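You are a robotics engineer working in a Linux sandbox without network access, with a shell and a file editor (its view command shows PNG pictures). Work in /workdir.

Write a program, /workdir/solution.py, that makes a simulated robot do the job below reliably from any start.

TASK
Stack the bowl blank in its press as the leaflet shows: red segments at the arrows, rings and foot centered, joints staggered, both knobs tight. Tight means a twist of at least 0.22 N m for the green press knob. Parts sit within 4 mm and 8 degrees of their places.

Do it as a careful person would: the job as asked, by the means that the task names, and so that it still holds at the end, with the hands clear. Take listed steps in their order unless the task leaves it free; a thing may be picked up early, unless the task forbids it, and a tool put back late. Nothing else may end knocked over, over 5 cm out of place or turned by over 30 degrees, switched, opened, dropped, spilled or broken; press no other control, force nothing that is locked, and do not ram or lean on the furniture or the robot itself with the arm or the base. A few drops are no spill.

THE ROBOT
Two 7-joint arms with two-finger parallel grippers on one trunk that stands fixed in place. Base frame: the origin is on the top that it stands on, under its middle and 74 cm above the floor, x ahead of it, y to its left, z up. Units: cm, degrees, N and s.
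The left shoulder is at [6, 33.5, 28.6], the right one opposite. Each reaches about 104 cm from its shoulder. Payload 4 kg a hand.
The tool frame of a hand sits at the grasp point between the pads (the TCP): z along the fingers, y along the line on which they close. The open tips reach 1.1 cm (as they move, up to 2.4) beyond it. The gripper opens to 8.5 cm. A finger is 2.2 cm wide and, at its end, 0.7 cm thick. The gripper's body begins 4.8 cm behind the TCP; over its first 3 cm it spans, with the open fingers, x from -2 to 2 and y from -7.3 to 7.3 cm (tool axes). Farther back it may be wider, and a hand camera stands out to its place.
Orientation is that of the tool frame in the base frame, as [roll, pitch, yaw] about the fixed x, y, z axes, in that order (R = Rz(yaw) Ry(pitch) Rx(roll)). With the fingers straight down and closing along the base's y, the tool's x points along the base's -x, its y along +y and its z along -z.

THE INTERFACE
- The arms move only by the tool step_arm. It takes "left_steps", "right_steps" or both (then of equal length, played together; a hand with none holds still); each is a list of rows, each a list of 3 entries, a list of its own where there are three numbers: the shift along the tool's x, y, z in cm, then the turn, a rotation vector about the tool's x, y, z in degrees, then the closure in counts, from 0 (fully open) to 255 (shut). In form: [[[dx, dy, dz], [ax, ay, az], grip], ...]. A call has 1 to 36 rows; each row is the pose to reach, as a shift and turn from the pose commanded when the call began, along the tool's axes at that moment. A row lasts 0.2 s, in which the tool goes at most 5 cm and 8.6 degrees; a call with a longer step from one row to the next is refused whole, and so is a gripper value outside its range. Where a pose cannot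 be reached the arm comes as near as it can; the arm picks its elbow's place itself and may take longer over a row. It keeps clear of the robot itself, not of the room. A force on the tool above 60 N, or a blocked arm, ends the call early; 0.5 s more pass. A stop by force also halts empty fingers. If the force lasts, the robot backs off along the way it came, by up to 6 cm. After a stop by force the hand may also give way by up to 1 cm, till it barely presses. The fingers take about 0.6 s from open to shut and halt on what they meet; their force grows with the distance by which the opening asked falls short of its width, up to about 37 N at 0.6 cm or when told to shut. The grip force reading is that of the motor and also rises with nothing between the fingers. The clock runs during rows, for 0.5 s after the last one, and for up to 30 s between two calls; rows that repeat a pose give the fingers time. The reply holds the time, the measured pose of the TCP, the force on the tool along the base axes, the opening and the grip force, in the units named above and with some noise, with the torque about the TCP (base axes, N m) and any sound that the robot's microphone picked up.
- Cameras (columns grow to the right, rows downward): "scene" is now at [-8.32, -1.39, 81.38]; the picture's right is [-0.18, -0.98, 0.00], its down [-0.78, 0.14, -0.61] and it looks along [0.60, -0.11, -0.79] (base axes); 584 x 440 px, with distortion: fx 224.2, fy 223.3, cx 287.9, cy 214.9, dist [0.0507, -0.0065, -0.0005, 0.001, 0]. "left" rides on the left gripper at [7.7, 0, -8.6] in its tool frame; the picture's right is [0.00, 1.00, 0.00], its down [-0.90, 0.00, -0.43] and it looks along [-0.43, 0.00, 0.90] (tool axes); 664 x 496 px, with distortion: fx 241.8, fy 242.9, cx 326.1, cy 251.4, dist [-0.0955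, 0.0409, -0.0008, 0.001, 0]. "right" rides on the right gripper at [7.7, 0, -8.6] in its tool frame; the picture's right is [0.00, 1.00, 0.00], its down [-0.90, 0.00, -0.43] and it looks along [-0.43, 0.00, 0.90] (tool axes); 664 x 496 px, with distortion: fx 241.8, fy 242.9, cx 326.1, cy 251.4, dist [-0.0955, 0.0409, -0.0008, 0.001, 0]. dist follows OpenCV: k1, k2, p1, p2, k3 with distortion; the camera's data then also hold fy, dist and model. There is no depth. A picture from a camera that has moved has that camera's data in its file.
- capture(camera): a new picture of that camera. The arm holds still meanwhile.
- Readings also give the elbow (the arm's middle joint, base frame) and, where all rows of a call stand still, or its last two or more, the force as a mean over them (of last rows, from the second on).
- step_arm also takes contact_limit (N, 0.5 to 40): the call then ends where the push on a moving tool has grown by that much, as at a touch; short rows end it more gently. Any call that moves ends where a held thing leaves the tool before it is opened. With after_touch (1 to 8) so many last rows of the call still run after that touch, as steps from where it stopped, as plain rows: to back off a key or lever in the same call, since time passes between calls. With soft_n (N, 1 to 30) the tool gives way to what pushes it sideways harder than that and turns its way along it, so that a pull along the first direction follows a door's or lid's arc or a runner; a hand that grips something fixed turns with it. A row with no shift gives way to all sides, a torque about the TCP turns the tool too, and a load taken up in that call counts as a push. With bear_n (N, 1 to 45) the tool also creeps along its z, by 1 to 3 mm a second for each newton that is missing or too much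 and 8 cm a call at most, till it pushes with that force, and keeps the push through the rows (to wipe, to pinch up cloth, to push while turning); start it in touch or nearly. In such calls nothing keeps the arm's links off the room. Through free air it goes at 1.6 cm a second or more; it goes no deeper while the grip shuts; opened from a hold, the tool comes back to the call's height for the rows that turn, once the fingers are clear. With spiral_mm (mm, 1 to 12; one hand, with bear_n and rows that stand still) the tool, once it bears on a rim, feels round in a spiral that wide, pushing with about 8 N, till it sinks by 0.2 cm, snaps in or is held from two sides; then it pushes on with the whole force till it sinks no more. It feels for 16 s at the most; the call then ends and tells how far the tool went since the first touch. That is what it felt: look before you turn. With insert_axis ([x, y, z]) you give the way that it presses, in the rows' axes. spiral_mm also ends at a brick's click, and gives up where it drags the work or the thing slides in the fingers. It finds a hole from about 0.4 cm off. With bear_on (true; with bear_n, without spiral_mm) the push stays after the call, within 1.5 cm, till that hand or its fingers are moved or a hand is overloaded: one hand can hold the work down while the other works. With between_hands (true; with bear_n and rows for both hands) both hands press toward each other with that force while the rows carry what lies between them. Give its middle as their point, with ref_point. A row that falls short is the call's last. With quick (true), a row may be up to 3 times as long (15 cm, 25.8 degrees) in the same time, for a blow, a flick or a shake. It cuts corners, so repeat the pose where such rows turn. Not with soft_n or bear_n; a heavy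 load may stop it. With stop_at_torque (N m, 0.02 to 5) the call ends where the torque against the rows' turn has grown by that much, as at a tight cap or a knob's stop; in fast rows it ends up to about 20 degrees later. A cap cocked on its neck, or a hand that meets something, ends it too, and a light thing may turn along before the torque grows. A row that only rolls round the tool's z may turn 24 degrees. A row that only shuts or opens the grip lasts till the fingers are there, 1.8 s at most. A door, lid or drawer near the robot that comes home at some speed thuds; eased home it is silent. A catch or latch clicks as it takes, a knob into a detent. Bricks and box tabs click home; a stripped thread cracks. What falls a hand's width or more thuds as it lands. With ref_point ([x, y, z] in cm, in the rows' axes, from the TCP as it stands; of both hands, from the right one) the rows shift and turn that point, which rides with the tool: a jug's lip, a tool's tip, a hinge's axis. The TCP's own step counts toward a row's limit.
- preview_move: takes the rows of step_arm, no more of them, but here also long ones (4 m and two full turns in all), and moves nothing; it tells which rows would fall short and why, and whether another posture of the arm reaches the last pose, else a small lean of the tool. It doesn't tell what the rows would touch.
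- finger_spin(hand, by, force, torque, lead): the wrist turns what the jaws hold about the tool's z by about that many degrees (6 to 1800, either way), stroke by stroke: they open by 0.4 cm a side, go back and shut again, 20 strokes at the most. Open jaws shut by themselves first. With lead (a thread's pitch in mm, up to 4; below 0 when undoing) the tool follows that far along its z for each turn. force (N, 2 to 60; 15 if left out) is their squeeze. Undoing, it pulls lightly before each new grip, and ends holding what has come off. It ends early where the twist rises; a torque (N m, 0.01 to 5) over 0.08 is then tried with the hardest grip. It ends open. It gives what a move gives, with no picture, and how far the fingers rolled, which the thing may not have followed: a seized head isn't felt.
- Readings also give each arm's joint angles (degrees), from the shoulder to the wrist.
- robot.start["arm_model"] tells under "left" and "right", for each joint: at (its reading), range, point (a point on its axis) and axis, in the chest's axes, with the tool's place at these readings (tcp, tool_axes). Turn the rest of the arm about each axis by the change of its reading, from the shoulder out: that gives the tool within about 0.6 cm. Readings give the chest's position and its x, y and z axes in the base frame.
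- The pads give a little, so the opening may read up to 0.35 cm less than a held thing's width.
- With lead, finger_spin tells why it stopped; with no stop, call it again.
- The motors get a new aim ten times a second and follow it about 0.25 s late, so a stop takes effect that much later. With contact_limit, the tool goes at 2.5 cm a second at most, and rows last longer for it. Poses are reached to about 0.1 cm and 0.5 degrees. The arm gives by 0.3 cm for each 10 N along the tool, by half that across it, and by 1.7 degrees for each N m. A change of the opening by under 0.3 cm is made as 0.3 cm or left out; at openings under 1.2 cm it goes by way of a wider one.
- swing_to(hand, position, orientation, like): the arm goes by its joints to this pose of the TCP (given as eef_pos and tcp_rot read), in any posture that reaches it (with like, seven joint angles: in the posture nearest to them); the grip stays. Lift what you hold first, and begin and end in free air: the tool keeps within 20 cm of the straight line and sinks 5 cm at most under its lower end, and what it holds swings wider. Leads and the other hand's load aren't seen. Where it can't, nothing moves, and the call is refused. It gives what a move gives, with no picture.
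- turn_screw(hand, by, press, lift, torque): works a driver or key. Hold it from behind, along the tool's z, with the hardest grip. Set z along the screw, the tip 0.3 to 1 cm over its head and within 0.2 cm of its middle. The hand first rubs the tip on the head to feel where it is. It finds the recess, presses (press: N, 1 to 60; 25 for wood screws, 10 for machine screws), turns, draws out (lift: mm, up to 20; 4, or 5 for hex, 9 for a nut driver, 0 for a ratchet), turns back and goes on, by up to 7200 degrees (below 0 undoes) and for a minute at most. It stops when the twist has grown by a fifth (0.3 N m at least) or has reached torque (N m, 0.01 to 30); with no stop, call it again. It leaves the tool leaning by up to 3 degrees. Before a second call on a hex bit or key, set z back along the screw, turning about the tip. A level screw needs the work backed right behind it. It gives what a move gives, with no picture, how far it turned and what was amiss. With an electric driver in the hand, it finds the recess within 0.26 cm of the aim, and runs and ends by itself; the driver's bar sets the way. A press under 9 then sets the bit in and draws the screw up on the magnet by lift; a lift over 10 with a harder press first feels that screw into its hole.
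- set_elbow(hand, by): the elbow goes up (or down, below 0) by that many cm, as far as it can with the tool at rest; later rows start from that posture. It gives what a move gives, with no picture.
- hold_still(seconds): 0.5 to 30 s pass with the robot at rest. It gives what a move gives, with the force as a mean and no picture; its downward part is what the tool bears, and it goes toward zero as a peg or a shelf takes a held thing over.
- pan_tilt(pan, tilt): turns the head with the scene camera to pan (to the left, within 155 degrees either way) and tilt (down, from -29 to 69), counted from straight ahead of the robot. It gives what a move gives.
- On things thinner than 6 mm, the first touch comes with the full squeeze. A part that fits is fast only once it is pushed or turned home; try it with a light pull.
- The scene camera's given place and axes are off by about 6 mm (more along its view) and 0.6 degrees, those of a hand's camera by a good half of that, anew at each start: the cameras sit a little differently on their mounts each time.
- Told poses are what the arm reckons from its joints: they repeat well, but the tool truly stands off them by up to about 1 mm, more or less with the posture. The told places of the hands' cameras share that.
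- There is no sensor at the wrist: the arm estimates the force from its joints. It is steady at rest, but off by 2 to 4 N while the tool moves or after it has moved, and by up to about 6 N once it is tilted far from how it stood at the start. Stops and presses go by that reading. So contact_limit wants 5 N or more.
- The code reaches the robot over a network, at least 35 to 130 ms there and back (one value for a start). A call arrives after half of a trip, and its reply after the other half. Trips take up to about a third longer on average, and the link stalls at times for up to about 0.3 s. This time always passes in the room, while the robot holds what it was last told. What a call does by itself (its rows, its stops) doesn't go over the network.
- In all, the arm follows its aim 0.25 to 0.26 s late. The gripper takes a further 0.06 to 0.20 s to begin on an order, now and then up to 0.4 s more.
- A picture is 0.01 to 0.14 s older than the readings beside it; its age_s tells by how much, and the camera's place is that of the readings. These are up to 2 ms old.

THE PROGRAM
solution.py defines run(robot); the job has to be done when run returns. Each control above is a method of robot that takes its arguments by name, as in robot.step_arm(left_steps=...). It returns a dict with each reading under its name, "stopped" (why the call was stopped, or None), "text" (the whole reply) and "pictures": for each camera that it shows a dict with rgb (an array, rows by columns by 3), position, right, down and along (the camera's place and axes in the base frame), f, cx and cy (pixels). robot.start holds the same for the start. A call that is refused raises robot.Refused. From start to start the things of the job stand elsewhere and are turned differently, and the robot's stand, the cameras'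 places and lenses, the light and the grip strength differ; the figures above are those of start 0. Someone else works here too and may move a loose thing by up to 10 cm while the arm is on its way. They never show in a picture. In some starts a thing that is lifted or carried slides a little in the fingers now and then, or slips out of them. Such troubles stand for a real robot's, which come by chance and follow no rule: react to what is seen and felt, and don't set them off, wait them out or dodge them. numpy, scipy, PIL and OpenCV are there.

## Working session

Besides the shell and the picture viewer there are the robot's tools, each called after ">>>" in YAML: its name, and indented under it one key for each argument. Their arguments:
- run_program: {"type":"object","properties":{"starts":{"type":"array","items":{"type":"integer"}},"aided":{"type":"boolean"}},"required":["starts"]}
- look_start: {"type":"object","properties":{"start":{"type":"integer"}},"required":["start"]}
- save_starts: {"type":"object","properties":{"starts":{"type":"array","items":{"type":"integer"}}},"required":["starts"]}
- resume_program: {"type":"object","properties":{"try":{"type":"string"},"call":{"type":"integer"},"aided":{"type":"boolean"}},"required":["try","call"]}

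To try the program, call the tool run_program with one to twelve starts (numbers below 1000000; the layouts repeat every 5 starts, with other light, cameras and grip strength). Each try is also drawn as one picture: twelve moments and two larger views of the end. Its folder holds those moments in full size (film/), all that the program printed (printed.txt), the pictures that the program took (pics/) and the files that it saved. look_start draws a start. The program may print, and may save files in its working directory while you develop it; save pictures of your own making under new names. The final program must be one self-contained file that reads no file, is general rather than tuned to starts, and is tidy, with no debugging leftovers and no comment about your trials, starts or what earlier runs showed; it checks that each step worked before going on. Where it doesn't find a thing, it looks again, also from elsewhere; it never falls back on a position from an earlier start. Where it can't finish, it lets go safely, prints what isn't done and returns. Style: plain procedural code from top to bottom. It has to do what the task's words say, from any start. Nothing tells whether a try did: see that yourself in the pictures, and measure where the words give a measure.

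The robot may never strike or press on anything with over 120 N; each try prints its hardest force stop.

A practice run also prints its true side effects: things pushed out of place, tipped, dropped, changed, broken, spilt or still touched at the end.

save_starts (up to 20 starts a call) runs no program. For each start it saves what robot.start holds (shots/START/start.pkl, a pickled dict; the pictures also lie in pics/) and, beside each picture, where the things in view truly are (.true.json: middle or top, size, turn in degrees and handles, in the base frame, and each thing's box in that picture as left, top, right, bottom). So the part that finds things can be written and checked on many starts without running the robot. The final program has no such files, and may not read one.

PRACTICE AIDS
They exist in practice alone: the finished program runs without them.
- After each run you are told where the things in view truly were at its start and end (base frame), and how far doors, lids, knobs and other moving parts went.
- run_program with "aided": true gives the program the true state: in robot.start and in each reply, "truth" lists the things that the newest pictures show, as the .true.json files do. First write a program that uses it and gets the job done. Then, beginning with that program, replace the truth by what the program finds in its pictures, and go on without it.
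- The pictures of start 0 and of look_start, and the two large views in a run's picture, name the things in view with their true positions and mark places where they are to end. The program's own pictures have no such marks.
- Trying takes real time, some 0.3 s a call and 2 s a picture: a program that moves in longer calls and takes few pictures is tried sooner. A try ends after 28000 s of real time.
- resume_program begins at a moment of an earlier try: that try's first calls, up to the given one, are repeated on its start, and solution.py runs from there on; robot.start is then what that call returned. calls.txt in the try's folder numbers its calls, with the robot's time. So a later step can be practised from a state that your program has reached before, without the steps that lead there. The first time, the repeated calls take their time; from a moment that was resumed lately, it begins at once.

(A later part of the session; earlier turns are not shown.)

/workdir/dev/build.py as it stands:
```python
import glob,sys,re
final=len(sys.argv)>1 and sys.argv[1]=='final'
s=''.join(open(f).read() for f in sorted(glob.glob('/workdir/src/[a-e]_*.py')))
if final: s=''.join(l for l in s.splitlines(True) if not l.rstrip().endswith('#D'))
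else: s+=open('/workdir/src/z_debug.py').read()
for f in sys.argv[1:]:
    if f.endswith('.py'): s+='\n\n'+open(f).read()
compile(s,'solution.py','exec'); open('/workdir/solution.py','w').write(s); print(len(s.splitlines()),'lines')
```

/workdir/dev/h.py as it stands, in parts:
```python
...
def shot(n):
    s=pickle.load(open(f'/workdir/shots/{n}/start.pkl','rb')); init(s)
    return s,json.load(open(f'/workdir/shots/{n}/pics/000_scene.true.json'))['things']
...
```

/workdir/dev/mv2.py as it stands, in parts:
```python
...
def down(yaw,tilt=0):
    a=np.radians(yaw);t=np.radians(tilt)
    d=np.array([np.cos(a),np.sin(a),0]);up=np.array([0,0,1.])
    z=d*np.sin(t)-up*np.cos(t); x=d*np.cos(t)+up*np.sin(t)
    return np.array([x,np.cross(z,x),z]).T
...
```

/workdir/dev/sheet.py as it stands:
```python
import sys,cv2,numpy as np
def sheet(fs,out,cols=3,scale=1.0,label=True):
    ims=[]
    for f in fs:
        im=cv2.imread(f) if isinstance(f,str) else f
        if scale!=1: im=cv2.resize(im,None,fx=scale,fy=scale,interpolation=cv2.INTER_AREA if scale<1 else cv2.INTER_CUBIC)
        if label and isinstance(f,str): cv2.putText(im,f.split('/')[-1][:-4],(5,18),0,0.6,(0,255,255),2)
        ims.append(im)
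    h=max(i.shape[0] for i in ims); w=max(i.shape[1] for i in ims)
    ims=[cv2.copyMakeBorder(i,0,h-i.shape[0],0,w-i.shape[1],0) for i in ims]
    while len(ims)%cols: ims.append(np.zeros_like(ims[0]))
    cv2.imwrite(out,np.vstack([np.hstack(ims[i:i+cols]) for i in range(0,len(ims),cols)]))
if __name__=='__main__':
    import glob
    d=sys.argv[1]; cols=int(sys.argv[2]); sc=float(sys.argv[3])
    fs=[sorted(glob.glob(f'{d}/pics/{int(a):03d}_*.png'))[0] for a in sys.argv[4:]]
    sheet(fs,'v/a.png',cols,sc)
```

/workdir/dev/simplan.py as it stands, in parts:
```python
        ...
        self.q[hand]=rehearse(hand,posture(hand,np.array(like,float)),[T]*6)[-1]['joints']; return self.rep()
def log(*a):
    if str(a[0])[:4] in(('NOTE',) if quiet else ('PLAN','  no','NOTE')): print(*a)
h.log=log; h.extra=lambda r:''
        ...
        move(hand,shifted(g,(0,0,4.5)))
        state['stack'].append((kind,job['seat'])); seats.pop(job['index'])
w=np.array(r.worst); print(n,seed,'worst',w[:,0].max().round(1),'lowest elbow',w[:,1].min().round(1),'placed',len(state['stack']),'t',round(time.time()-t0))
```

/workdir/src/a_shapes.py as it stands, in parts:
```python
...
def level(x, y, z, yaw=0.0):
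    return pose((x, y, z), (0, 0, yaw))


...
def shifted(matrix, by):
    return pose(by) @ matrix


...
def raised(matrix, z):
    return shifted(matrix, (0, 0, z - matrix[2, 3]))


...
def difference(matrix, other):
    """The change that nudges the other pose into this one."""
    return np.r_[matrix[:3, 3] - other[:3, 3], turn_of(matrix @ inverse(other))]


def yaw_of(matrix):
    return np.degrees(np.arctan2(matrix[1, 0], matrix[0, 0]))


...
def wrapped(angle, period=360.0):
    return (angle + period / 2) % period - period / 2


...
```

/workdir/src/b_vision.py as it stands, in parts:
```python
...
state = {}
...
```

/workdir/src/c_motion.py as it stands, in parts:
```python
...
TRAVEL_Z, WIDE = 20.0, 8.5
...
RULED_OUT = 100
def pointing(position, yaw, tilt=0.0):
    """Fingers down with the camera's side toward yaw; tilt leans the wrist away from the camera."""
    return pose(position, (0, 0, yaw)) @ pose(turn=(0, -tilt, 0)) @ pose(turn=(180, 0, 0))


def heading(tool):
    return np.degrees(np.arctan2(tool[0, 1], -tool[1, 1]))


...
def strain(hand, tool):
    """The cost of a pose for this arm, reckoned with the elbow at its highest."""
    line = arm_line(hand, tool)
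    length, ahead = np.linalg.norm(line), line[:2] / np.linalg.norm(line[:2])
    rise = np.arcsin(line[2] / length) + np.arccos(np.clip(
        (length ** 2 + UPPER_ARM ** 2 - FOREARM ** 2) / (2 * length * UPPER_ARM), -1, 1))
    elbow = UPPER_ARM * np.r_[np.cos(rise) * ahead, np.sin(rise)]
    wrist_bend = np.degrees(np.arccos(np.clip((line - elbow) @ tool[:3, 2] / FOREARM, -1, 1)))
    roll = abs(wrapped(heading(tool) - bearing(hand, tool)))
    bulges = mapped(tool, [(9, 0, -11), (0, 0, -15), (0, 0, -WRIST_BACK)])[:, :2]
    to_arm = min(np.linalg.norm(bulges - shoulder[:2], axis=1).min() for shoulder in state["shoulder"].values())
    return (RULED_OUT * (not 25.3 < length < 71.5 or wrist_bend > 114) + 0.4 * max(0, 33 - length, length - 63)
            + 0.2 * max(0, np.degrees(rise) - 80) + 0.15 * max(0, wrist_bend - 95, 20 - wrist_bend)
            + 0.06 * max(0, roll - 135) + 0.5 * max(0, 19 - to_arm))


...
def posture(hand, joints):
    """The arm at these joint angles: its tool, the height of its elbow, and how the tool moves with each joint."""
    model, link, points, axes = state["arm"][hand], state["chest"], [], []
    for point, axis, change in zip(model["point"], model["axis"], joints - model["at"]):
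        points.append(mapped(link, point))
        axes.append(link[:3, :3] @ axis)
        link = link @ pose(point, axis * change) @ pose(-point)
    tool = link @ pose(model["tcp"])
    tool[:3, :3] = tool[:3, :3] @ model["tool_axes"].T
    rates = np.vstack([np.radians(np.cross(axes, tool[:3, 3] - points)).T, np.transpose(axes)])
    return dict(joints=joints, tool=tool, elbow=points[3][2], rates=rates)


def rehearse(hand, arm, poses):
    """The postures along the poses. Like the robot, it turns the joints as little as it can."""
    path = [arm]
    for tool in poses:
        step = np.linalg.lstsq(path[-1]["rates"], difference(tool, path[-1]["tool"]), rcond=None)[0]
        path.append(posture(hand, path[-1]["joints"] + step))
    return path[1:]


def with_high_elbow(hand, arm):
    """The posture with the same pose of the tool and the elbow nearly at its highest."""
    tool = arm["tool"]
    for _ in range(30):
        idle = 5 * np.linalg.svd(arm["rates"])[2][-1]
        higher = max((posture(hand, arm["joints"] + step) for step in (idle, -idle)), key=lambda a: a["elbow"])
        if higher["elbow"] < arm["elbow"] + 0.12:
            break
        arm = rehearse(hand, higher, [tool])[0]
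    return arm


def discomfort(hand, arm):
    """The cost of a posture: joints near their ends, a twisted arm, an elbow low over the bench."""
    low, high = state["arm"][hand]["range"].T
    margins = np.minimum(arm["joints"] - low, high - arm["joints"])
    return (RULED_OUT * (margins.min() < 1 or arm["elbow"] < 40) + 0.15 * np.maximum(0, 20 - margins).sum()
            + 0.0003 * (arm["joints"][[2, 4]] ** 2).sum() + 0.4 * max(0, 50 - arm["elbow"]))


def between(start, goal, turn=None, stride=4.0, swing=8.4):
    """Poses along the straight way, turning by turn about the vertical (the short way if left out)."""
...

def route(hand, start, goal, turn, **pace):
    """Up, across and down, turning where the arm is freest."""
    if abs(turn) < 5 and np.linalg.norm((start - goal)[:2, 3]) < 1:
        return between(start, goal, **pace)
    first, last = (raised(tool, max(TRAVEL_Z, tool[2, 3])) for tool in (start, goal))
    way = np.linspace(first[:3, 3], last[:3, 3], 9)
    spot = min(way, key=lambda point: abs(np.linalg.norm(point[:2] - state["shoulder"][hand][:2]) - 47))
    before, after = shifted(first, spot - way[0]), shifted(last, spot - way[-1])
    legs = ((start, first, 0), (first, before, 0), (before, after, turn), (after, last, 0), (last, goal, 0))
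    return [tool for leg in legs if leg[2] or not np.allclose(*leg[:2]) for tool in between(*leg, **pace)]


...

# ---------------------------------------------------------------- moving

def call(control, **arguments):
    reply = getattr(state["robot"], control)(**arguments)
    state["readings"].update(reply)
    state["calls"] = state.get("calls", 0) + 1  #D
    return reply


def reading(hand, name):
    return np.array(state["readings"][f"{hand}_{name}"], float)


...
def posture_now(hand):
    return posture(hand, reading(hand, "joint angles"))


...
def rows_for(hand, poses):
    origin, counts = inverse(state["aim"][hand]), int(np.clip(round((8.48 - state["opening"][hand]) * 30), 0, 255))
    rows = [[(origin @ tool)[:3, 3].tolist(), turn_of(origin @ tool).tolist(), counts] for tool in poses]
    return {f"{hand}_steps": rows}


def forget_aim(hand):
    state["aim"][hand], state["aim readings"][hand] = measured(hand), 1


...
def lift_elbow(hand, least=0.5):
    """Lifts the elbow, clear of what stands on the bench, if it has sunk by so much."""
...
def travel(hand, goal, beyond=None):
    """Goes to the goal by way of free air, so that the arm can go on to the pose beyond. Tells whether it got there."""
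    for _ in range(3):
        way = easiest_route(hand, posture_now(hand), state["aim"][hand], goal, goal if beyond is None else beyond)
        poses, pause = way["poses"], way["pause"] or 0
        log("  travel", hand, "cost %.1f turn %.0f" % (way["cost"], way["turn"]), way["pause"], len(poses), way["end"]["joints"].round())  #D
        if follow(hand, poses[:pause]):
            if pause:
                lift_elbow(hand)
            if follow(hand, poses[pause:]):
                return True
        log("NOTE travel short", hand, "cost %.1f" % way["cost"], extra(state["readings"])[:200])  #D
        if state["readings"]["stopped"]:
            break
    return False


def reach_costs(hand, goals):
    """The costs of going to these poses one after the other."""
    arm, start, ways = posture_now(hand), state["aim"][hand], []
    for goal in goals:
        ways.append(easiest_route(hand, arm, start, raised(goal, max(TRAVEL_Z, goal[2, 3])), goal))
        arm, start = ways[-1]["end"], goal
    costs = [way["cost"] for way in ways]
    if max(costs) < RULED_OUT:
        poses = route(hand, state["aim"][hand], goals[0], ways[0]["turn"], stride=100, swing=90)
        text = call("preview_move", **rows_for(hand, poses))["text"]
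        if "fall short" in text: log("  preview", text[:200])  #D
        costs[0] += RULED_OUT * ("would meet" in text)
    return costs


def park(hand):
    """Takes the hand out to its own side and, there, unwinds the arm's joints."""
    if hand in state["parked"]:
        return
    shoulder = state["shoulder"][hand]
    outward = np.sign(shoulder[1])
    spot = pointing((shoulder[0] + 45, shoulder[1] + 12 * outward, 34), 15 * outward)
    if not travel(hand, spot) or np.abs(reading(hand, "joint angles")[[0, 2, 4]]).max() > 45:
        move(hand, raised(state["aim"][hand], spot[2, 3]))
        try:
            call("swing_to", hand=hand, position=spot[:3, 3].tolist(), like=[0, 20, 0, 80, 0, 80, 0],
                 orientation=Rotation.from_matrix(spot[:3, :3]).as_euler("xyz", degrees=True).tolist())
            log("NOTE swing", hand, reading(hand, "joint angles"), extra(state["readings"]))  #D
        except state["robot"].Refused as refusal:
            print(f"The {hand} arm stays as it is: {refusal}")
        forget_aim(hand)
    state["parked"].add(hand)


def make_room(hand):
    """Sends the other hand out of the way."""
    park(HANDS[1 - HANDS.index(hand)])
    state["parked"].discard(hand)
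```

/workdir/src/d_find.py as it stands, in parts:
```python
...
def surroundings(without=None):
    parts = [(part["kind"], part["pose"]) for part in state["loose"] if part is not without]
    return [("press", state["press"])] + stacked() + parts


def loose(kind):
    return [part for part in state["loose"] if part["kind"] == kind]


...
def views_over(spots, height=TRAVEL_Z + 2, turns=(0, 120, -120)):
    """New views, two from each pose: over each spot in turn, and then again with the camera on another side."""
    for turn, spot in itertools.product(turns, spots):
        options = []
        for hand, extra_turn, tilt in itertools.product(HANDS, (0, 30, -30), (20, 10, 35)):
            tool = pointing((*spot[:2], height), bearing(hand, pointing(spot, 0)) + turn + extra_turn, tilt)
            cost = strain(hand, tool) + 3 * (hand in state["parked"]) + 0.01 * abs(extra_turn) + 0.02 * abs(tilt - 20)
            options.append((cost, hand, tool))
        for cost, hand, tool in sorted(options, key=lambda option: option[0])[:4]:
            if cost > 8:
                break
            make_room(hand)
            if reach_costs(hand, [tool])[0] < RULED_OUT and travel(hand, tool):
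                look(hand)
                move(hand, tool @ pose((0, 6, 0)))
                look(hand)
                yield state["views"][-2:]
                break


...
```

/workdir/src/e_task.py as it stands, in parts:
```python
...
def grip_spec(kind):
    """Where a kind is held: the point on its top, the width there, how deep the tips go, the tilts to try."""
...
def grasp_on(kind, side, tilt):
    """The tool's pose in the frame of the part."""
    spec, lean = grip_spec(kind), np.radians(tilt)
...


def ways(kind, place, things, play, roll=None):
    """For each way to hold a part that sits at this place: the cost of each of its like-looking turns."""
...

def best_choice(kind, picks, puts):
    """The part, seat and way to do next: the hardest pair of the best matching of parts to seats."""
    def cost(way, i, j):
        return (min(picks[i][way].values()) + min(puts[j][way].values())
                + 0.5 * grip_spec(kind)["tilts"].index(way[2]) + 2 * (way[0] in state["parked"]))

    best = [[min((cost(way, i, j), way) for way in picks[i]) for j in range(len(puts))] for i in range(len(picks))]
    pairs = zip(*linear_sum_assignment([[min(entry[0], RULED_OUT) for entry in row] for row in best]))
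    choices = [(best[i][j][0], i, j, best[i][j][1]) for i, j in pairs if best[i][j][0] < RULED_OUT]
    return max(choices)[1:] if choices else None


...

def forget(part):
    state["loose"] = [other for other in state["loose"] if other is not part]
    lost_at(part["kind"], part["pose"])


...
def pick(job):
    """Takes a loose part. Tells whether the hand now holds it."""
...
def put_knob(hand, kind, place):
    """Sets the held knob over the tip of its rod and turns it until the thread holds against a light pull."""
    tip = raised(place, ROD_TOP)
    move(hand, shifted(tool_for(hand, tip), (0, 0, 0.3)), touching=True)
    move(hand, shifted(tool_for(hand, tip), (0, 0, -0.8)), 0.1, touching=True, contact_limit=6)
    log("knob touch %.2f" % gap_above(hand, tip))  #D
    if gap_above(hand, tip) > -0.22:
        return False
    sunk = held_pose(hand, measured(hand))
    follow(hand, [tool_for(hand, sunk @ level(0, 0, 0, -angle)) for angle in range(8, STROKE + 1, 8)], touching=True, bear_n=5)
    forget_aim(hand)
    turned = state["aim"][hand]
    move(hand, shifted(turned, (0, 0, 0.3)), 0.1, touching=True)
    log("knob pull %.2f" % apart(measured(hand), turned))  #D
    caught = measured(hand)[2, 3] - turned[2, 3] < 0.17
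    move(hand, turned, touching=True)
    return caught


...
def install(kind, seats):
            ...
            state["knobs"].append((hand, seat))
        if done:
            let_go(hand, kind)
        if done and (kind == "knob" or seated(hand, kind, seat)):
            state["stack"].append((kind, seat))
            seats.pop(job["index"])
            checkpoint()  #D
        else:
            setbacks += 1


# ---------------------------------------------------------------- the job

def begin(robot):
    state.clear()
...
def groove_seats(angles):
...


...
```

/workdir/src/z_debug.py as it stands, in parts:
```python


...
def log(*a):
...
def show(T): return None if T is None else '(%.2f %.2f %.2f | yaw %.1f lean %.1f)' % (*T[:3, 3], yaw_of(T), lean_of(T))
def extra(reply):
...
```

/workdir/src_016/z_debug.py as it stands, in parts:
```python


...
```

```bash
cd /workdir; python3 - <<'E'
import re
p='src/c_motion.py'; s=open(p).read()
a=s.index('def route(hand'); b=s.index('# ---------------------------------------------------------------- moving')
new='''def route(hand, start, goal, turn, upright, **pace):
    """The legs of a way up, across and down. The hand turns where the arm is freest, and may go upright."""
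    if abs(turn) < 5 and np.linalg.norm((start - goal)[:2, 3]) < 1:
        return [between(start, goal, **pace)]
    first, last = (raised(tool, max(TRAVEL_Z, tool[2, 3])) for tool in (start, goal))
    leaving, coming = (pointing(tool[:3, 3], heading(tool)) if upright else tool for tool in (first, last))
    way = np.linspace(first[:3, 3], last[:3, 3], 9)
    spot = min(way, key=lambda point: abs(np.linalg.norm(point[:2] - state["shoulder"][hand][:2]) - 47))
    before, after = shifted(leaving, spot - way[0]), shifted(coming, spot - way[-1])
    stops = [start, first, leaving, before, after, coming, last, goal]
    legs = [(here, there, turn if here is before else None) for here, there in zip(stops, stops[1:])]
    return [between(*leg, **pace) for leg in legs if leg[2] or not np.allclose(*leg[:2], atol=0.01)]


def easiest_route(hand, arm, start, goal, beyond):
    """The easiest way to the goal and on beyond it: either way round, upright or not, with a pause to lift the elbow."""
    short, options = wrapped(heading(goal) - heading(start)), []
    for upright, turn in itertools.product((False, True), (short, short - np.copysign(360, short))):
        legs = route(hand, start, goal, turn, upright)
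        poses = sum(legs, [])
        whole = poses + between(goal, beyond)
        plain = rehearse(hand, arm, whole)
        least_roll = int(np.argmin([abs(passed["joints"][6]) for passed in plain[:len(poses)]]))
        for pause in {0, least_roll + 1, *itertools.accumulate(len(leg) for leg in legs)}:
            path = plain
            if pause:
                lifted = with_high_elbow(hand, plain[pause - 1])
                path = plain[:pause] + [lifted] + rehearse(hand, lifted, whole[pause:])
            costs = [discomfort(hand, passed) for passed in path]
            options.append(dict(cost=max(costs) + costs[-1] + 0.005 * len(poses) + 0.4 * bool(pause),
                                turn=turn, upright=upright, poses=poses, pause=pause, end=path[-1]))
            if options[-1]["cost"] < 0.8:
                return options[-1]
    return min(options, key=lambda option: option["cost"])


'''
s=s[:a]+new+s[b:]
s=s.replace('poses, pause = way["poses"], way["pause"] or 0','poses, pause = way["poses"], way["pause"]')
s=s.replace('''        poses = route(hand, state["aim"][hand], goals[0], ways[0]["turn"], stride=100, swing=90)
        text = call("preview_move", **rows_for(hand, poses))["text"]''','''        legs = route(hand, state["aim"][hand], goals[0], ways[0]["turn"], ways[0]["upright"], stride=100, swing=90)
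        text = call("preview_move", **rows_for(hand, sum(legs, [])))["text"]''')
s=s.replace('way["pause"], len(poses)','way["upright"], way["pause"], len(poses)')
open(p,'w').write(s)
E
cd dev; for n in 1 2; do python3 simplan.py $n 0 2>&1 | grep -v "^  *\[" | cut -c1-170 > /tmp/sp$n.txt & done; wait; cat /tmp/sp1.txt; tail -1 /tmp/sp2.txt
```

```text
PLAN red segment (22.77 -25.61 0.90 | yaw 135.3 lean 0.0) seat 150 ('left', 90, 30) cost 1.4 1.6 route 0.7 6.0
PLAN red segment (32.27 -25.43 0.90 | yaw -47.2 lean 0.0) seat 30 ('left', -90, 30) cost 0.3 2.0 route 3.0 4.3
PLAN red segment (27.71 -11.50 0.90 | yaw 136.1 lean 0.0) seat -90 ('left', -90, 20) cost 0.1 0.2 route 2.3 1.3
PLAN dark segment (18.13 -20.89 0.90 | yaw 138.3 lean 0.0) seat -30 ('left', -90, 0) cost 1.3 0.1 route 0.8 0.4
PLAN dark segment (32.40 -16.20 0.90 | yaw 138.2 lean 0.0) seat -150 ('left', 90, 0) cost 0.1 0.1 route 0.4 0.3
PLAN dark segment (27.46 -30.30 0.90 | yaw 131.4 lean 0.0) seat 90 ('left', 90, 30) cost 0.7 0.2 route 1.8 0.6
PLAN pale segment (13.49 -25.61 0.90 | yaw -48.7 lean 0.0) seat -0 ('left', -90, 40) cost 5.1 5.6 route 1.3 19.8
  no pale segment (22.86 -35.01 0.90 | yaw -42.5 lean 0.0) seat 180 ('right', -90, 40) cost 2.9 2.9 route 6.3 105.3
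PLAN pale segment (18.06 -30.27 0.90 | yaw -41.2 lean 0.0) seat -120 ('left', -90, 30) cost 5.8 1.0 route 0.9 0.9
  no pale segment (22.86 -35.01 0.90 | yaw -42.5 lean 0.0) seat 180 ('right', -90, 40) cost 2.9 2.9 route 6.3 105.3
  no pale segment (37.02 -20.84 0.90 | yaw 138.3 lean 0.0) seat 180 ('right', 90, 40) cost 2.9 2.7 route 4.1 104.9
  no pale segment (22.86 -35.01 0.90 | yaw -42.5 lean 0.0) seat 180 ('left', -90, 40) cost 0.9 61.5 route 3.3 111.4
PLAN pale segment (22.98 -16.22 0.90 | yaw -44.6 lean 0.0) seat 60 ('left', -90, 20) cost 0.1 0.4 route 0.8 1.4
  no pale segment (22.86 -35.01 0.90 | yaw -42.5 lean 0.0) seat 180 ('right', -90, 40) cost 2.9 2.9 route 6.3 105.3
PLAN pale segment (22.86 -35.01 0.90 | yaw -42.5 lean 0.0) seat 120 ('left', -90, 20) cost 5.2 0.1 route 1.8 1.4
  no pale segment (37.02 -20.84 0.90 | yaw 138.3 lean 0.0) seat 180 ('right', 90, 40) cost 2.9 2.7 route 4.1 104.9
  no pale segment (27.66 -20.88 0.90 | yaw -46.8 lean 0.0) seat 180 ('right', -90, 40) cost 3.6 2.9 route 111.4 4.3
  no pale segment (27.66 -20.88 0.90 | yaw -46.8 lean 0.0) seat 180 ('left', -90, 40) cost 0.3 61.5 route 1.5 111.0
PLAN pale segment (37.02 -20.84 0.90 | yaw 138.3 lean 0.0) seat -60 ('left', 90, 30) cost 0.3 0.5 route 0.9 1.4
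  no pale segment (27.66 -20.88 0.90 | yaw -46.8 lean 0.0) seat 180 ('right', -90, 40) cost 3.6 2.9 route 111.4 4.3
  no pale segment (27.66 -20.88 0.90 | yaw -46.8 lean 0.0) seat 180 ('left', -90, 40) cost 0.3 61.5 route 1.5 111.0
  no pale segment (27.66 -20.88 0.90 | yaw -46.8 lean 0.0) seat 180 ('right', -90, 40) cost 3.6 2.9 route 111.4 4.3
  no pale segment (27.66 -20.88 0.90 | yaw -46.8 lean 0.0) seat 180 ('left', -90, 40) cost 0.3 61.7 route 1.5 111.0
NO PLAN pale segment ['(27.66 -20.88 0.90 | yaw -46.8 lean 0.0)']
PLAN large ring (67.87 14.56 0.90 | yaw 106.4 lean 0.0) seat 75 ('left', -90, 10) cost 0.0 0.0 route 0.2 0.2
PLAN small ring (56.18 25.68 0.90 | yaw 115.4 lean 0.0) seat 60 ('left', -90, 10) cost 0.0 0.0 route 0.2 0.2
PLAN foot (19.91 -6.63 0.90 | yaw 3.4 lean 0.0) seat -30 ('left', 0, 10) cost 0.0 0.0 route 0.2 0.2
PLAN bar (72.20 29.66 0.90 | yaw -43.8 lean 0.0) seat 0 ('left', 0, 25) cost 0.1 0.1 route 0.4 0.8
PLAN knob (7.66 -19.00 0.90 | yaw 44.3 lean 0.0) seat 0 ('left', 0, 0) cost 3.3 0.9 route 0.4 0.2
PLAN knob (13.06 -13.48 0.90 | yaw 45.1 lean 0.0) seat 0 ('left', 0, 0) cost 0.0 0.5 route 0.2 0.4
1 0 worst 104.7 lowest elbow 48.1 placed 17 t 40
2 0 worst 104.5 lowest elbow 47.1 placed 18 t 40
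```

```bash
cd /workdir/dev; cat > k7.py <<'E'
from h import *
import h
s,t=shot(1)
class R: start=s
begin(R)
for x in t:
    if x['name']=='bowl press': state['press']=level(*x['centre'][:2],0,x['yaw'])
hand='right'; sh=state['shoulder'][hand]
T=pointing((sh[0]+45,sh[1]-12,34),-15)
arm=with_high_elbow(hand,rehearse(hand,posture(hand,np.array([0,20,0,80,0,80,0.])),[T]*8)[-1])
for P,side in ((level(37.02,-20.84,.9,138.3),90),(level(22.86,-35,.9,-42.5),-90),(level(27.66,-20.88,.9,-46.8),-90)):
    G=grasp_on('pale segment',side,40); g=P@G
    w=easiest_route(hand,arm,T,raised(g,20),g); print('pick',w['cost'],w['end']['joints'].round(),heading(g))
    g2=state['press']@groove_seats([180])[0]@G
    w2=easiest_route(hand,w['end'],g,raised(g2,20),g2); print('put',w2['cost'],w2['turn'],w2['upright'],w2['pause'],heading(g2))
    for w_,a,e in ((w,arm,g),(w2,w['end'],g2)):
      if w_['cost']>100:
        for i,T2 in enumerate(w_['poses']+between(w_['poses'][-1],e)):
            if i==w_['pause'] and i: a=with_high_elbow(hand,a); print('lift')
            a=rehearse(hand,a,[T2])[0]
            if i%2==0: print(i,T2[:3,3].round(),round(heading(T2)),a['joints'].round(),round(a['elbow']),round(discomfort(hand,a),1))
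E
python3 k7.py
```

```text
pick 1.467569539670658 [  41.   55.   16.   90.    0.   74. -159.] -131.7
put 5.52118825896444 83.69999999999999 False 0 -48.000000000000014
pick 2.933205897793281 [  38.   45.   20.  129.    6.   44. -156.] -132.5
put 3.753012367597786 264.5 True 50 131.99999999999997
pick 3.6309242544166263 [  48.   50.   20.  106.   -7.   66. -162.] -136.79999999999998
put 4.0000949039152776 268.79999999999995 True 47 131.99999999999997
```

```bash
cd /workdir/dev; sed -e "s/^def log(\*a):/def log(*a):\n    if a[0]=='  no': print('     right', r.q['right'].round(), state['aim']['right'][:3,3].round(), round(heading(state['aim']['right'])))/" simplan.py > /tmp/sp.py; cp /tmp/sp.py sp_tmp.py; python3 sp_tmp.py 1 0 2>&1 | grep -A1 "     right" | head -8 | cut -c1-170; rm sp_tmp.py
```

```text
     right [-24.  22. -13.  74.   5.  85.  -3.] [ 51. -45.  34.] -15
  no pale segment (22.86 -35.01 0.90 | yaw -42.5 lean 0.0) seat 180 ('right', -90, 40) cost 2.9 2.9 route 6.3 105.3
--
     right [-24.  22. -13.  74.   5.  85.  -3.] [ 51. -45.  34.] -15
  no pale segment (22.86 -35.01 0.90 | yaw -42.5 lean 0.0) seat 180 ('right', -90, 40) cost 2.9 2.9 route 6.3 105.3
     right [-24.  22. -13.  74.   5.  85.  -3.] [ 51. -45.  34.] -15
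  no pale segment (37.02 -20.84 0.90 | yaw 138.3 lean 0.0) seat 180 ('right', 90, 40) cost 2.9 2.7 route 4.1 104.9
     right [-24.  22. -13.  74.   5.  85.  -3.] [ 51. -45.  34.] -15
```

```bash
cd /workdir; python3 - <<'E'
p='src/c_motion.py'; s=open(p).read()
a=s.index('def rehearse(hand'); b=s.index('def with_high_elbow')
s=s[:a]+'''def rehearse(hand, arm, poses):
    """The postures along the poses. Like the robot, it turns the joints as little as it can, and none beyond its end."""
    path = []
    for tool in poses:
        wanted, step, free = difference(tool, arm["tool"]), np.zeros(7), np.ones(7, bool)
        low, high = state["arm"][hand]["range"].T - arm["joints"]
        for _ in range(2):
            step[free] = np.linalg.lstsq(arm["rates"][:, free], wanted - arm["rates"][:, ~free] @ step[~free], rcond=None)[0]
            free, step = free & (low < step) & (step < high), np.clip(step, low, high)
            if free.all():
                break
        stuck = np.linalg.norm(arm["rates"] @ step - wanted) > 0.3 or np.abs(step).max() > 35
        arm = dict(posture(hand, arm["joints"] + step), stuck=stuck)
        path.append(arm)
    return path


'''+s[b:]
s=s.replace('''    return dict(joints=joints, tool=tool, elbow=points[3][2], rates=rates)''','''    return dict(joints=joints, tool=tool, elbow=points[3][2], rates=rates, stuck=False)''')
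s=s.replace('''    return (RULED_OUT * (margins.min() < 1 or arm["elbow"] < 40) + 0.15 * np.maximum(0, 20 - margins).sum()
            + 0.0003''','''    return (RULED_OUT * (arm["stuck"] or arm["elbow"] < 40) + 8 * (margins < 1).sum() + 0.15 * np.maximum(0, 20 - margins).sum()
            + 0.0003''')
open(p,'w').write(s)

p='src/e_task.py'; s=open(p).read()
a=s.index('def best_choice('); b=s.index('def forget(part)')
s=s[:a]+'''def best_choice(options):
    """The part, seat and way to do next: the hardest pair of the best matching of parts to seats."""
    costs = np.array([[min(pair.values()) for pair in row] for row in options]).clip(None, RULED_OUT)
    pairs = [pair for pair in zip(*linear_sum_assignment(costs)) if costs[pair] < RULED_OUT]
    if not pairs:
        return None
    i, j = max(pairs, key=lambda pair: costs[pair] + costs[:, pair[1]].min())
    return i, j, min(options[i][j], key=options[i][j].get)


def plan(kind, seats, play):
    """Chooses a part, a seat, a hand and a grasp that the arm can carry out, or gives None."""
    parts, tilts = loose(kind), grip_spec(kind)["tilts"]
    picks = [ways(kind, part["pose"], surroundings(part), play) for part in parts]
    puts = [ways(kind, state["press"] @ seat, surroundings(), 0.8, 80 if kind == "knob" else None) for seat in seats]
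    options = [[{way: min(pick[way].values()) + min(put[way].values()) + 0.5 * tilts.index(way[2])
                 + 2 * (way[0] in state["parked"]) + RULED_OUT * (way in part["balked"]) for way in pick}
                for put in puts] for part, pick in zip(parts, picks)]
    rehearsed = {}
    while choice := best_choice(options):
        i, j, way = choice
        hand, grasp = way[0], grasp_on(kind, *way[1:])
        place = parts[i]["pose"] @ level(0, 0, 0, min(picks[i][way], key=picks[i][way].get))
        seat = seats[j] @ level(0, 0, 0, min(puts[j][way], key=puts[j][way].get))
        if choice not in rehearsed:
            rehearsed[choice] = reach_cost(hand, [place @ grasp, state["press"] @ seat @ grasp])
            options[i][j][way] += max(0, rehearsed[choice] - 3)
            log("  try", kind, show(place), "seat %.0f" % yaw_of(seat), way, "cost %.1f %.1f route %.1f" % (min(picks[i][way].values()), min(puts[j][way].values()), rehearsed[choice]))  #D
            continue
        make_room(hand)
        if clear_of_robot(hand, place @ grasp):
            parts[i]["pose"] = place
            log("PLAN", kind, show(place), "seat %.0f" % yaw_of(seat), way, "cost %.1f route %.1f" % (options[i][j][way], rehearsed[choice]), len(rehearsed))  #D
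            return dict(part=parts[i], index=j, seat=seat, way=way, hand=hand, grasp=grasp, play=play)
        for pair in options[i]:
            pair[way] = RULED_OUT
    return None


'''+s[b:]
open(p,'w').write(s)

p='src/c_motion.py'; s=open(p).read()
a=s.index('def reach_costs('); b=s.index('def park(hand)')
s=s[:a]+'''def reach_cost(hand, goals):
    """The cost of going to these poses one after the other."""
    arm, start, cost = posture_now(hand), state["aim"][hand], 0
    for goal in goals:
        way = easiest_route(hand, arm, start, raised(goal, max(TRAVEL_Z, goal[2, 3])), goal)
        arm, start, cost = way["end"], goal, cost + way["cost"]
    return cost


def clear_of_robot(hand, goal):
    """Asks the robot whether the arm can go to the goal without meeting the other arm or the trunk."""
    way = easiest_route(hand, posture_now(hand), state["aim"][hand], goal, goal)
    legs = route(hand, state["aim"][hand], goal, way["turn"], way["upright"], stride=100, swing=90)
    text = call("preview_move", **rows_for(hand, sum(legs, [])))["text"]
    if "fall short" in text: log("  preview", text[:200])  #D
    return "would meet" not in text


'''+s[b:]
open(p,'w').write(s)
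p='src/d_find.py'; s=open(p).read()
s=s.replace('''            if reach_costs(hand, [tool])[0] < RULED_OUT and travel(hand, tool):''','''            if reach_cost(hand, [tool]) < RULED_OUT and clear_of_robot(hand, tool) and travel(hand, tool):''')
open(p,'w').write(s)
E
cd dev; sed -i "s/('PLAN','  no','NOTE')/('PLAN','  tr','NOTE')/" simplan.py; for n in 1 2; do python3 simplan.py $n 0 2>&1 | grep -v "^  *\[" | cut -c1-170 > /tmp/sp$n.txt & done; wait; cat /tmp/sp1.txt; tail -1 /tmp/sp2.txt
```

```text
  try red segment (22.77 -25.61 0.90 | yaw 135.3 lean 0.0) seat 150 ('left', 90, 30) cost 1.4 1.6 route 6.7
  try red segment (27.71 -11.50 0.90 | yaw 136.1 lean 0.0) seat 150 ('left', 90, 10) cost 0.1 1.7 route 0.4
  travel right cost 12.3 turn -195 True 0 28 [-24.  22. -13.  74.   5.  85.  -3.]
PLAN red segment (27.71 -11.50 0.90 | yaw 136.1 lean 0.0) seat 150 ('left', 90, 10) cost 2.7 route 0.4 2
  travel left cost 0.2 turn 46 False 0 18 [ 49.  44. -13.  99.  -1.  35.  76.]
  travel left cost 0.2 turn 56 False 0 15 [ 41.  33.  -2. 120. -14.  19.  47.]
  try red segment (32.27 -25.43 0.90 | yaw -47.2 lean 0.0) seat 30 ('left', -90, 30) cost 0.3 2.0 route 5.3
  try red segment (32.27 -25.43 0.90 | yaw -47.2 lean 0.0) seat 30 ('left', -90, 20) cost 0.5 2.1 route 1.8
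PLAN red segment (32.27 -25.43 0.90 | yaw -47.2 lean 0.0) seat 30 ('left', -90, 20) cost 3.1 route 1.8 2
  travel left cost 0.4 turn -59 False 0 23 [ 49.  59. -15.  67.  -9.  52.  86.]
  travel left cost 1.5 turn 119 False 0 29 [ 45.  32.  12. 129. -10.   1.  -9.]
  try red segment (22.77 -25.61 0.90 | yaw 135.3 lean 0.0) seat -90 ('left', 90, 30) cost 1.5 0.1 route 2.2
PLAN red segment (22.77 -25.61 0.90 | yaw 135.3 lean 0.0) seat -90 ('left', 90, 30) cost 1.6 route 2.2 1
  travel left cost 0.8 turn -117 False 0 33 [ 46.  56. -24.  84. -16.  36.  88.]
  travel left cost 1.4 turn 177 True 38 42 [  74.   51.   26.   90.   13.   47. -108.]
  try dark segment (18.13 -20.89 0.90 | yaw 138.3 lean 0.0) seat -30 ('left', -90, 0) cost 1.0 0.2 route 0.8
PLAN dark segment (18.13 -20.89 0.90 | yaw 138.3 lean 0.0) seat -30 ('left', -90, 0) cost 2.8 route 0.8 1
  travel left cost 0.5 turn 6 False 0 21 [  84.   49.   12.   83.  -13.   49. -116.]
  travel left cost 0.3 turn -126 False 0 31 [ 28.  43. -10.  95.  10.  43.  36.]
  try dark segment (32.40 -16.20 0.90 | yaw 138.2 lean 0.0) seat -150 ('left', 90, 0) cost 0.1 0.1 route 1.0
PLAN dark segment (32.40 -16.20 0.90 | yaw 138.2 lean 0.0) seat -150 ('left', 90, 0) cost 1.7 route 1.0 1
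  travel left cost 0.6 turn -54 False 0 20 [ 50.  52. -21.  81.  22.  51.  54.]
  travel left cost 0.4 turn 114 False 0 22 [ 48.  41.   1.  98.  -1.  41. -29.]
  try dark segment (27.46 -30.30 0.90 | yaw 131.4 lean 0.0) seat 90 ('left', 90, 30) cost 0.7 0.2 route 2.4
PLAN dark segment (27.46 -30.30 0.90 | yaw 131.4 lean 0.0) seat 90 ('left', 90, 30) cost 0.9 route 2.4 1
  travel left cost 1.8 turn -121 False 29 32 [ 54.  61.  -8.  65. -29.  53.  98.]
  travel left cost 0.6 turn 1 False 0 16 [ 14.  43.  -5. 107. -29.  50. 142.]
  try pale segment (13.49 -25.61 0.90 | yaw -48.7 lean 0.0) seat -0 ('left', -90, 40) cost 5.1 5.6 route 114.0
  try pale segment (22.86 -35.01 0.90 | yaw -42.5 lean 0.0) seat 180 ('right', -90, 40) cost 2.9 2.9 route 18.4
  try pale segment (18.06 -30.27 0.90 | yaw -41.2 lean 0.0) seat 180 ('right', -90, 40) cost 7.4 2.9 route 36.4
  try pale segment (13.49 -25.61 0.90 | yaw -48.7 lean 0.0) seat 180 ('right', -90, 40) cost 9.8 2.9 route 137.0
  try pale segment (37.02 -20.84 0.90 | yaw 138.3 lean 0.0) seat 180 ('right', 90, 40) cost 2.9 2.7 route 15.7
  try pale segment (27.66 -20.88 0.90 | yaw -46.8 lean 0.0) seat 180 ('right', -90, 40) cost 3.6 2.9 route 34.2
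  travel left cost 1.7 turn 153 True 37 37 [  2.  22.  27.  74. -10.  86.   9.]
PLAN pale segment (22.86 -35.01 0.90 | yaw -42.5 lean 0.0) seat 180 ('right', -90, 40) cost 25.3 route 18.4 6
  travel right cost 6.3 turn -118 False 0 31 [  26.   44.    4.  128.   18.   47. -172.]
  travel right cost 12.1 turn 265 True 50 55 [  3.  53. -28. 102. -22.  45. 127.]
  try pale segment (18.06 -30.27 0.90 | yaw -41.2 lean 0.0) seat -0 ('right', -90, 40) cost 7.4 3.3 route 123.9
  try pale segment (18.06 -30.27 0.90 | yaw -41.2 lean 0.0) seat -0 ('left', -90, 40) cost 4.3 5.5 route 9.3
  try pale segment (13.49 -25.61 0.90 | yaw -48.7 lean 0.0) seat -0 ('left', -90, 40) cost 5.4 5.5 route 108.0
  try pale segment (13.49 -25.61 0.90 | yaw -48.7 lean 0.0) seat -0 ('right', -90, 40) cost 9.7 3.3 route 51.3
  try pale segment (37.02 -20.84 0.90 | yaw 138.3 lean 0.0) seat -0 ('right', 90, 40) cost 2.8 2.6 route 4.0
  try pale segment (27.66 -20.88 0.90 | yaw -46.8 lean 0.0) seat -0 ('right', -90, 40) cost 3.6 3.3 route 8.0
PLAN pale segment (37.02 -20.84 0.90 | yaw 138.3 lean 0.0) seat -0 ('right', 90, 40) cost 8.4 route 4.0 6
  travel right cost 2.2 turn -264 True 45 53 [  53.   59.   38.   91.  -15.   76. -144.]
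  travel right cost 2.0 turn 264 True 54 54 [ 22.  59.  -6.  73. -37.  66. 127.]
  try pale segment (13.49 -25.61 0.90 | yaw -48.7 lean 0.0) seat -120 ('left', 90, 0) cost 6.1 0.0 route 0.6
  travel right cost 1.3 turn -147 False 0 41 [ 10.  23.  41.  75. -15.  86.  14.]
PLAN pale segment (13.49 -25.61 0.90 | yaw -48.7 lean 0.0) seat -120 ('left', 90, 0) cost 9.6 route 0.6 1
  travel left cost 0.5 turn 26 False 0 28 [  84.   53.    3.   73.   -3.   54. -122.]
  travel left cost 0.1 turn -29 False 0 18 [ 44.  44.  -1.  92.   1.  44. -58.]
  try pale segment (18.06 -30.27 0.90 | yaw -41.2 lean 0.0) seat 60 ('left', -90, 30) cost 5.9 0.8 route 5.0
  try pale segment (18.06 -30.27 0.90 | yaw -41.2 lean 0.0) seat -60 ('left', -90, 20) cost 7.4 0.2 route 1.6
PLAN pale segment (18.06 -30.27 0.90 | yaw -41.2 lean 0.0) seat -60 ('left', -90, 20) cost 8.1 route 1.6 2
  travel left cost 1.3 turn -143 True 30 36 [ 62.  55. -17.  75.  -5.  41.  64.]
  travel left cost 0.4 turn 23 False 0 19 [ 16.  45. -15.  96. -15.  37.  93.]
  try pale segment (27.66 -20.88 0.90 | yaw -46.8 lean 0.0) seat 120 ('left', -90, 20) cost 0.1 0.4 route 1.6
PLAN pale segment (27.66 -20.88 0.90 | yaw -46.8 lean 0.0) seat 120 ('left', -90, 20) cost 0.9 route 1.6 1
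  travel left cost 0.4 turn -29 False 0 18 [ 46.  52. -20.  83.  -6.  42.  83.]
  travel left cost 1.2 turn 209 False 34 37 [  65.   41.   13.  105.   10.   47. -134.]
  try pale segment (22.98 -16.22 0.90 | yaw -44.6 lean 0.0) seat 60 ('left', -90, 20) cost 0.3 0.1 route 2.9
PLAN pale segment (22.98 -16.22 0.90 | yaw -44.6 lean 0.0) seat 60 ('left', -90, 20) cost 0.9 route 2.9 1
  travel left cost 1.4 turn -207 True 28 44 [ 39.  50. -33.  98.  10.  32.  66.]
  travel left cost 1.5 turn 147 False 0 30 [ 66.  34.  25. 127.  18.  11. -76.]
  try large ring (67.87 14.56 0.90 | yaw 106.4 lean 0.0) seat 45 ('left', -90, 10) cost 0.0 0.0 route 0.7
PLAN large ring (67.87 14.56 0.90 | yaw 106.4 lean 0.0) seat 45 ('left', -90, 10) cost 0.0 route 0.7 1
  travel left cost 0.4 turn 4 False 0 17 [ 22.  52.  15.  80. -10.  41. -24.]
  travel left cost 0.2 turn -19 False 0 16 [ 46.  31.  11. 119.  -0.  22. -34.]
  try small ring (56.18 25.68 0.90 | yaw 85.4 lean 0.0) seat 30 ('left', -90, 10) cost 0.0 0.0 route 0.4
PLAN small ring (56.18 25.68 0.90 | yaw 85.4 lean 0.0) seat 30 ('left', -90, 10) cost 0.0 route 0.4 1
  travel left cost 0.3 turn -2 False 0 15 [  9.  41.   9. 106. -15.  24.  15.]
  travel left cost 0.2 turn -13 False 0 14 [ 43.  30.   8. 116.  -2.  25. -17.]
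  try foot (19.91 -6.63 0.90 | yaw -26.6 lean 0.0) seat -60 ('left', 0, 10) cost 0.0 0.0 route 0.3
PLAN foot (19.91 -6.63 0.90 | yaw -26.6 lean 0.0) seat -60 ('left', 0, 10) cost 0.0 route 0.3 1
  travel left cost 0.2 turn -9 False 0 14 [ 80.  34.   5. 119.  13.  21. -61.]
  travel left cost 0.1 turn 9 False 0 12 [ 49.  28.   8. 111.   1.  32. -25.]
  try bar (72.20 29.66 0.90 | yaw -43.8 lean 0.0) seat 0 ('left', 0, 25) cost 0.1 0.1 route 1.2
PLAN bar (72.20 29.66 0.90 | yaw -43.8 lean 0.0) seat 0 ('left', 0, 25) cost 0.2 route 1.2 1
  travel left cost 0.4 turn -26 False 0 21 [-12.  55. -12.  79. -18.  31.  65.]
  travel left cost 0.8 turn 86 True 0 33 [  76.   35.   28.  102.   12.   48. -102.]
  try knob (7.66 -19.00 0.90 | yaw 44.3 lean 0.0) seat 0 ('left', 0, 0) cost 3.3 0.9 route 0.9
PLAN knob (7.66 -19.00 0.90 | yaw 44.3 lean 0.0) seat 0 ('left', 0, 0) cost 4.2 route 0.9 1
  travel left cost 0.5 turn 2 False 0 20 [  96.   47.   13.   91.  -14.   44. -121.]
  travel left cost 0.4 turn -2 False 0 14 [ 68.  29.  19.  99. -11.  54. -86.]
  try knob (13.06 -13.48 0.90 | yaw 45.1 lean 0.0) seat 0 ('left', 0, 0) cost 0.0 0.5 route 0.8
PLAN knob (13.06 -13.48 0.90 | yaw 45.1 lean 0.0) seat 0 ('left', 0, 0) cost 0.5 route 0.8 1
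  travel left cost 0.3 turn 3 False 0 11 [  90.   42.   13.  102.  -15.   38. -113.]
  travel left cost 0.5 turn -3 False 0 17 [ 41.  33.  23.  93. -15.  57. -56.]
1 0 worst 12.1 lowest elbow 48.7 placed 18 t 30
2 0 worst 12.1 lowest elbow 47.5 placed 18 t 37
```

```bash
cd /workdir/dev; sed -i "s/('PLAN','  tr','NOTE')/('PLAN','  try','NOTE')/; s/str(a\[0\])\[:4\] in(('NOTE',) if quiet else ('PLAN','  try','NOTE'))/str(a[0]).startswith(('NOTE',) if quiet else ('PLAN','  try','NOTE'))/" simplan.py; export OMP_NUM_THREADS=1 OPENBLAS_NUM_THREADS=1; (for a in "0 0" "3 0" "4 0" "0 1" "1 2" "2 3" "3 4" "4 5" "0 101" "1 102" "2 103" "3 104" "4 105" "1 106"; do echo $a; done) | xargs -P2 -L1 sh -c 'python3 simplan.py $0 $1 q 2>&1 | cut -c1-200'
```

```text
3 0 worst 2.4 lowest elbow 47.1 placed 15 t 34
0 0 worst 12.1 lowest elbow 48.7 placed 18 t 36
0 1 worst 12.1 lowest elbow 48.7 placed 18 t 37
NOTE travel short left cost 105.7 
4 0 worst 109.3 lowest elbow 48.5 placed 18 t 66
1 2 worst 12.1 lowest elbow 48.7 placed 18 t 36
3 4 worst 2.4 lowest elbow 47.1 placed 15 t 33
2 3 worst 12.1 lowest elbow 47.5 placed 18 t 46
0 101 worst 12.1 lowest elbow 48.1 placed 18 t 47
4 5 worst 105.3 lowest elbow 48.2 placed 18 t 65
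1 102 worst 12.1 lowest elbow 49.0 placed 18 t 32
2 103 worst 12.1 lowest elbow 47.3 placed 18 t 50
3 104 worst 2.1 lowest elbow 48.8 placed 15 t 33
4 105 worst 3.8 lowest elbow 47.6 placed 18 t 33
1 106 worst 12.1 lowest elbow 48.2 placed 18 t 38
```

```bash
cd /workdir/dev; export OMP_NUM_THREADS=1; sed -i "s/('PLAN','  try','NOTE'))/('PLAN','  tr','NOTE'))/" simplan.py; python3 simplan.py 4 0 2>&1 | cut -c1-170 > /tmp/sp4.txt; grep -n -B9 -A4 "NOTE\|travel.*cost 1[0-9][0-9]" /tmp/sp4.txt | head -70; grep -c try /tmp/sp4.txt
```

```text
34-  try pale segment (22.97 -35.05 0.90 | yaw -42.1 lean 0.0) seat 180 ('right', -90, 40) cost 2.8 2.9 route 35.4
35-  try pale segment (18.31 -30.38 0.90 | yaw -40.8 lean 0.0) seat 180 ('right', -90, 40) cost 7.1 2.9 route 36.3
36-  try pale segment (13.59 -25.66 0.90 | yaw -49.2 lean 0.0) seat 180 ('right', -90, 40) cost 9.7 2.9 route 135.7
37-  try pale segment (37.25 -20.99 0.90 | yaw 138.7 lean 0.0) seat 180 ('left', 90, 40) cost 0.0 7.2 route 7.6
38-  try pale segment (37.25 -20.99 0.90 | yaw 138.7 lean 0.0) seat 180 ('right', 90, 40) cost 2.8 2.7 route 17.1
39-  try pale segment (27.77 -20.89 0.90 | yaw -46.8 lean 0.0) seat 180 ('right', -90, 40) cost 3.6 2.9 route 34.2
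40-  try pale segment (23.06 -16.24 0.90 | yaw -44.4 lean 0.0) seat 180 ('right', -90, 40) cost 5.1 2.9 route 26.7
41-PLAN pale segment (37.25 -20.99 0.90 | yaw 138.7 lean 0.0) seat 180 ('left', 90, 40) cost 13.9 route 7.6 7
42-  travel left cost 1.5 turn 6 False 0 16 [ 36.  60.  -8.  74. -42.  55. 118.]
43:  travel left cost 105.7 turn 84 True 25 31 [ 32.  43. -20. 143. -15. -45.  21.]
44:NOTE travel short left cost 105.7 
45-  travel left cost 5.6 turn -0 False 0 1 [ 33.  43. -18. 143. -13. -45.  17.]
46-       [ 36.  60.  -8.  74. -42.  55. 118.] [ 33.  43. -18. 142. -13. -44.  17.]
47-  try pale segment (22.97 -35.05 0.90 | yaw -42.1 lean 0.0) seat -0 ('left', -90, 40) cost 0.9 4.5 route 25.2
48-  try pale segment (18.31 -30.38 0.90 | yaw -40.8 lean 0.0) seat -0 ('left', -90, 40) cost 4.0 4.5 route 24.5
--
79-  try pale segment (13.59 -25.66 0.90 | yaw -49.2 lean 0.0) seat 120 ('left', -90, 0) cost 12.9 0.2 route 60.2
80-  try pale segment (13.59 -25.66 0.90 | yaw -49.2 lean 0.0) seat -60 ('left', -90, 0) cost 12.9 0.1 route 65.9
81-  try pale segment (13.59 -25.66 0.90 | yaw -49.2 lean 0.0) seat 60 ('right', -90, 40) cost 9.7 1.8 route 31.0
82-  try pale segment (13.59 -25.66 0.90 | yaw -49.2 lean 0.0) seat 60 ('right', -90, 30) cost 13.7 0.5 route 120.5
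83-  try pale segment (13.59 -25.66 0.90 | yaw -49.2 lean 0.0) seat -120 ('left', 90, 20) cost 16.9 0.1 route 70.7
84-  try pale segment (13.59 -25.66 0.90 | yaw -49.2 lean 0.0) seat 120 ('left', 90, 20) cost 16.9 0.1 route 74.6
85-  try pale segment (13.59 -25.66 0.90 | yaw -49.2 lean 0.0) seat -60 ('left', 90, 20) cost 16.9 0.2 route 72.9
86-  try pale segment (13.59 -25.66 0.90 | yaw -49.2 lean 0.0) seat 60 ('left', 90, 20) cost 16.9 0.9 route 74.6
87-  try pale segment (13.59 -25.66 0.90 | yaw -49.2 lean 0.0) seat -120 ('right', -90, 30) cost 13.7 5.1 route 121.8
88:  travel left cost 101.4 turn 62 True 0 26 [  8.  24.  37.  74. -14.  87.  13.]
89-PLAN pale segment (13.59 -25.66 0.90 | yaw -49.2 lean 0.0) seat 60 ('right', -90, 40) cost 43.6 route 31.0 27
90-  travel right cost 14.6 turn -124 False 0 34 [  52.   44.   14.  133.  -11.   45. -167.]
91-  travel right cost 16.6 turn 152 False 0 35 [  88.   47.   28.  115.   89.   13. -145.]
92-       [  52.   44.   14.  132.  -11.   46. -167.] [  89.   48.   29.  114.   92.   12. -149.]
61
```

```bash
cd /workdir; python3 - <<'E'
p='src/c_motion.py'; s=open(p).read()
s=s.replace('not 25.3 < length < 71.5','not 27.2 < length < 71.5')
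s=s.replace('''        forget_aim(hand)
    state["parked"].add(hand)''','''        forget_aim(hand)
    lift_elbow(hand, 0.1)
    state["parked"].add(hand)''')
open(p,'w').write(s)
p='src/e_task.py'; s=open(p).read()
s=s.replace('''        else:
            setbacks += 1

''','''        else:
            setbacks += 1
        if np.abs(reading(hand, "joint angles")[[2, 4]]).max() > 70:
            park(hand)

''')
open(p,'w').write(s)
E
cd dev; sed -i "s/^        state\['stack'\].append((kind,job\['seat'\])); seats.pop(job\['index'\])/&\n        if np.abs(r.q[hand][[2,4]]).max()>70: park(hand)/" simplan.py; export OMP_NUM_THREADS=1 OPENBLAS_NUM_THREADS=1; (for a in "0 0" "1 0" "2 0" "4 0" "4 5" "2 3" "4 107" "0 108"; do echo $a; done) | xargs -P2 -L1 sh -c 'python3 simplan.py $0 $1 2>&1 | cut -c1-170 > /tmp/sp_$0_$1.txt; grep -h "NOTE\|NO PLAN\|worst\|SWING\|PLAN.*route [1-9][0-9]" /tmp/sp_$0_$1.txt'
```

```text
PLAN pale segment (22.86 -35.01 0.90 | yaw -42.5 lean 0.0) seat 180 ('right', -90, 40) cost 25.3 route 18.4 6
1 0 worst 12.1 lowest elbow 48.7 placed 18 t 29
0 0 worst 12.1 lowest elbow 47.4 placed 18 t 34
PLAN pale segment (23.37 -36.53 0.90 | yaw -43.7 lean 0.0) seat -0 ('right', -90, 40) cost 24.2 route 18.1 10
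2 0 worst 12.1 lowest elbow 47.5 placed 18 t 36
PLAN pale segment (37.25 -20.99 0.90 | yaw 138.7 lean 0.0) seat 180 ('right', 90, 40) cost 23.0 route 16.5 6
PLAN pale segment (22.97 -35.05 0.90 | yaw -42.1 lean 0.0) seat -0 ('right', -90, 40) cost 15.7 route 10.8 10
4 0 worst 11.0 lowest elbow 47.8 placed 18 t 32
PLAN pale segment (37.25 -20.99 0.90 | yaw 138.7 lean 0.0) seat 180 ('right', 90, 40) cost 23.0 route 16.5 5
PLAN pale segment (22.97 -35.05 0.90 | yaw -42.1 lean 0.0) seat -0 ('right', -90, 40) cost 15.7 route 10.8 9
4 5 worst 11.0 lowest elbow 47.8 placed 18 t 34
PLAN pale segment (23.37 -36.53 0.90 | yaw -43.7 lean 0.0) seat -0 ('right', -90, 40) cost 24.2 route 18.1 10
2 3 worst 12.1 lowest elbow 47.5 placed 18 t 45
4 107 worst 2.8 lowest elbow 47.6 placed 18 t 49
0 108 worst 12.1 lowest elbow 48.6 placed 18 t 71
```

```bash
cd /workdir; python3 dev/build.py; python3 -m pyflakes solution.py 2>/dev/null | head; cp -r src src_017
```

```text
1453 lines
```

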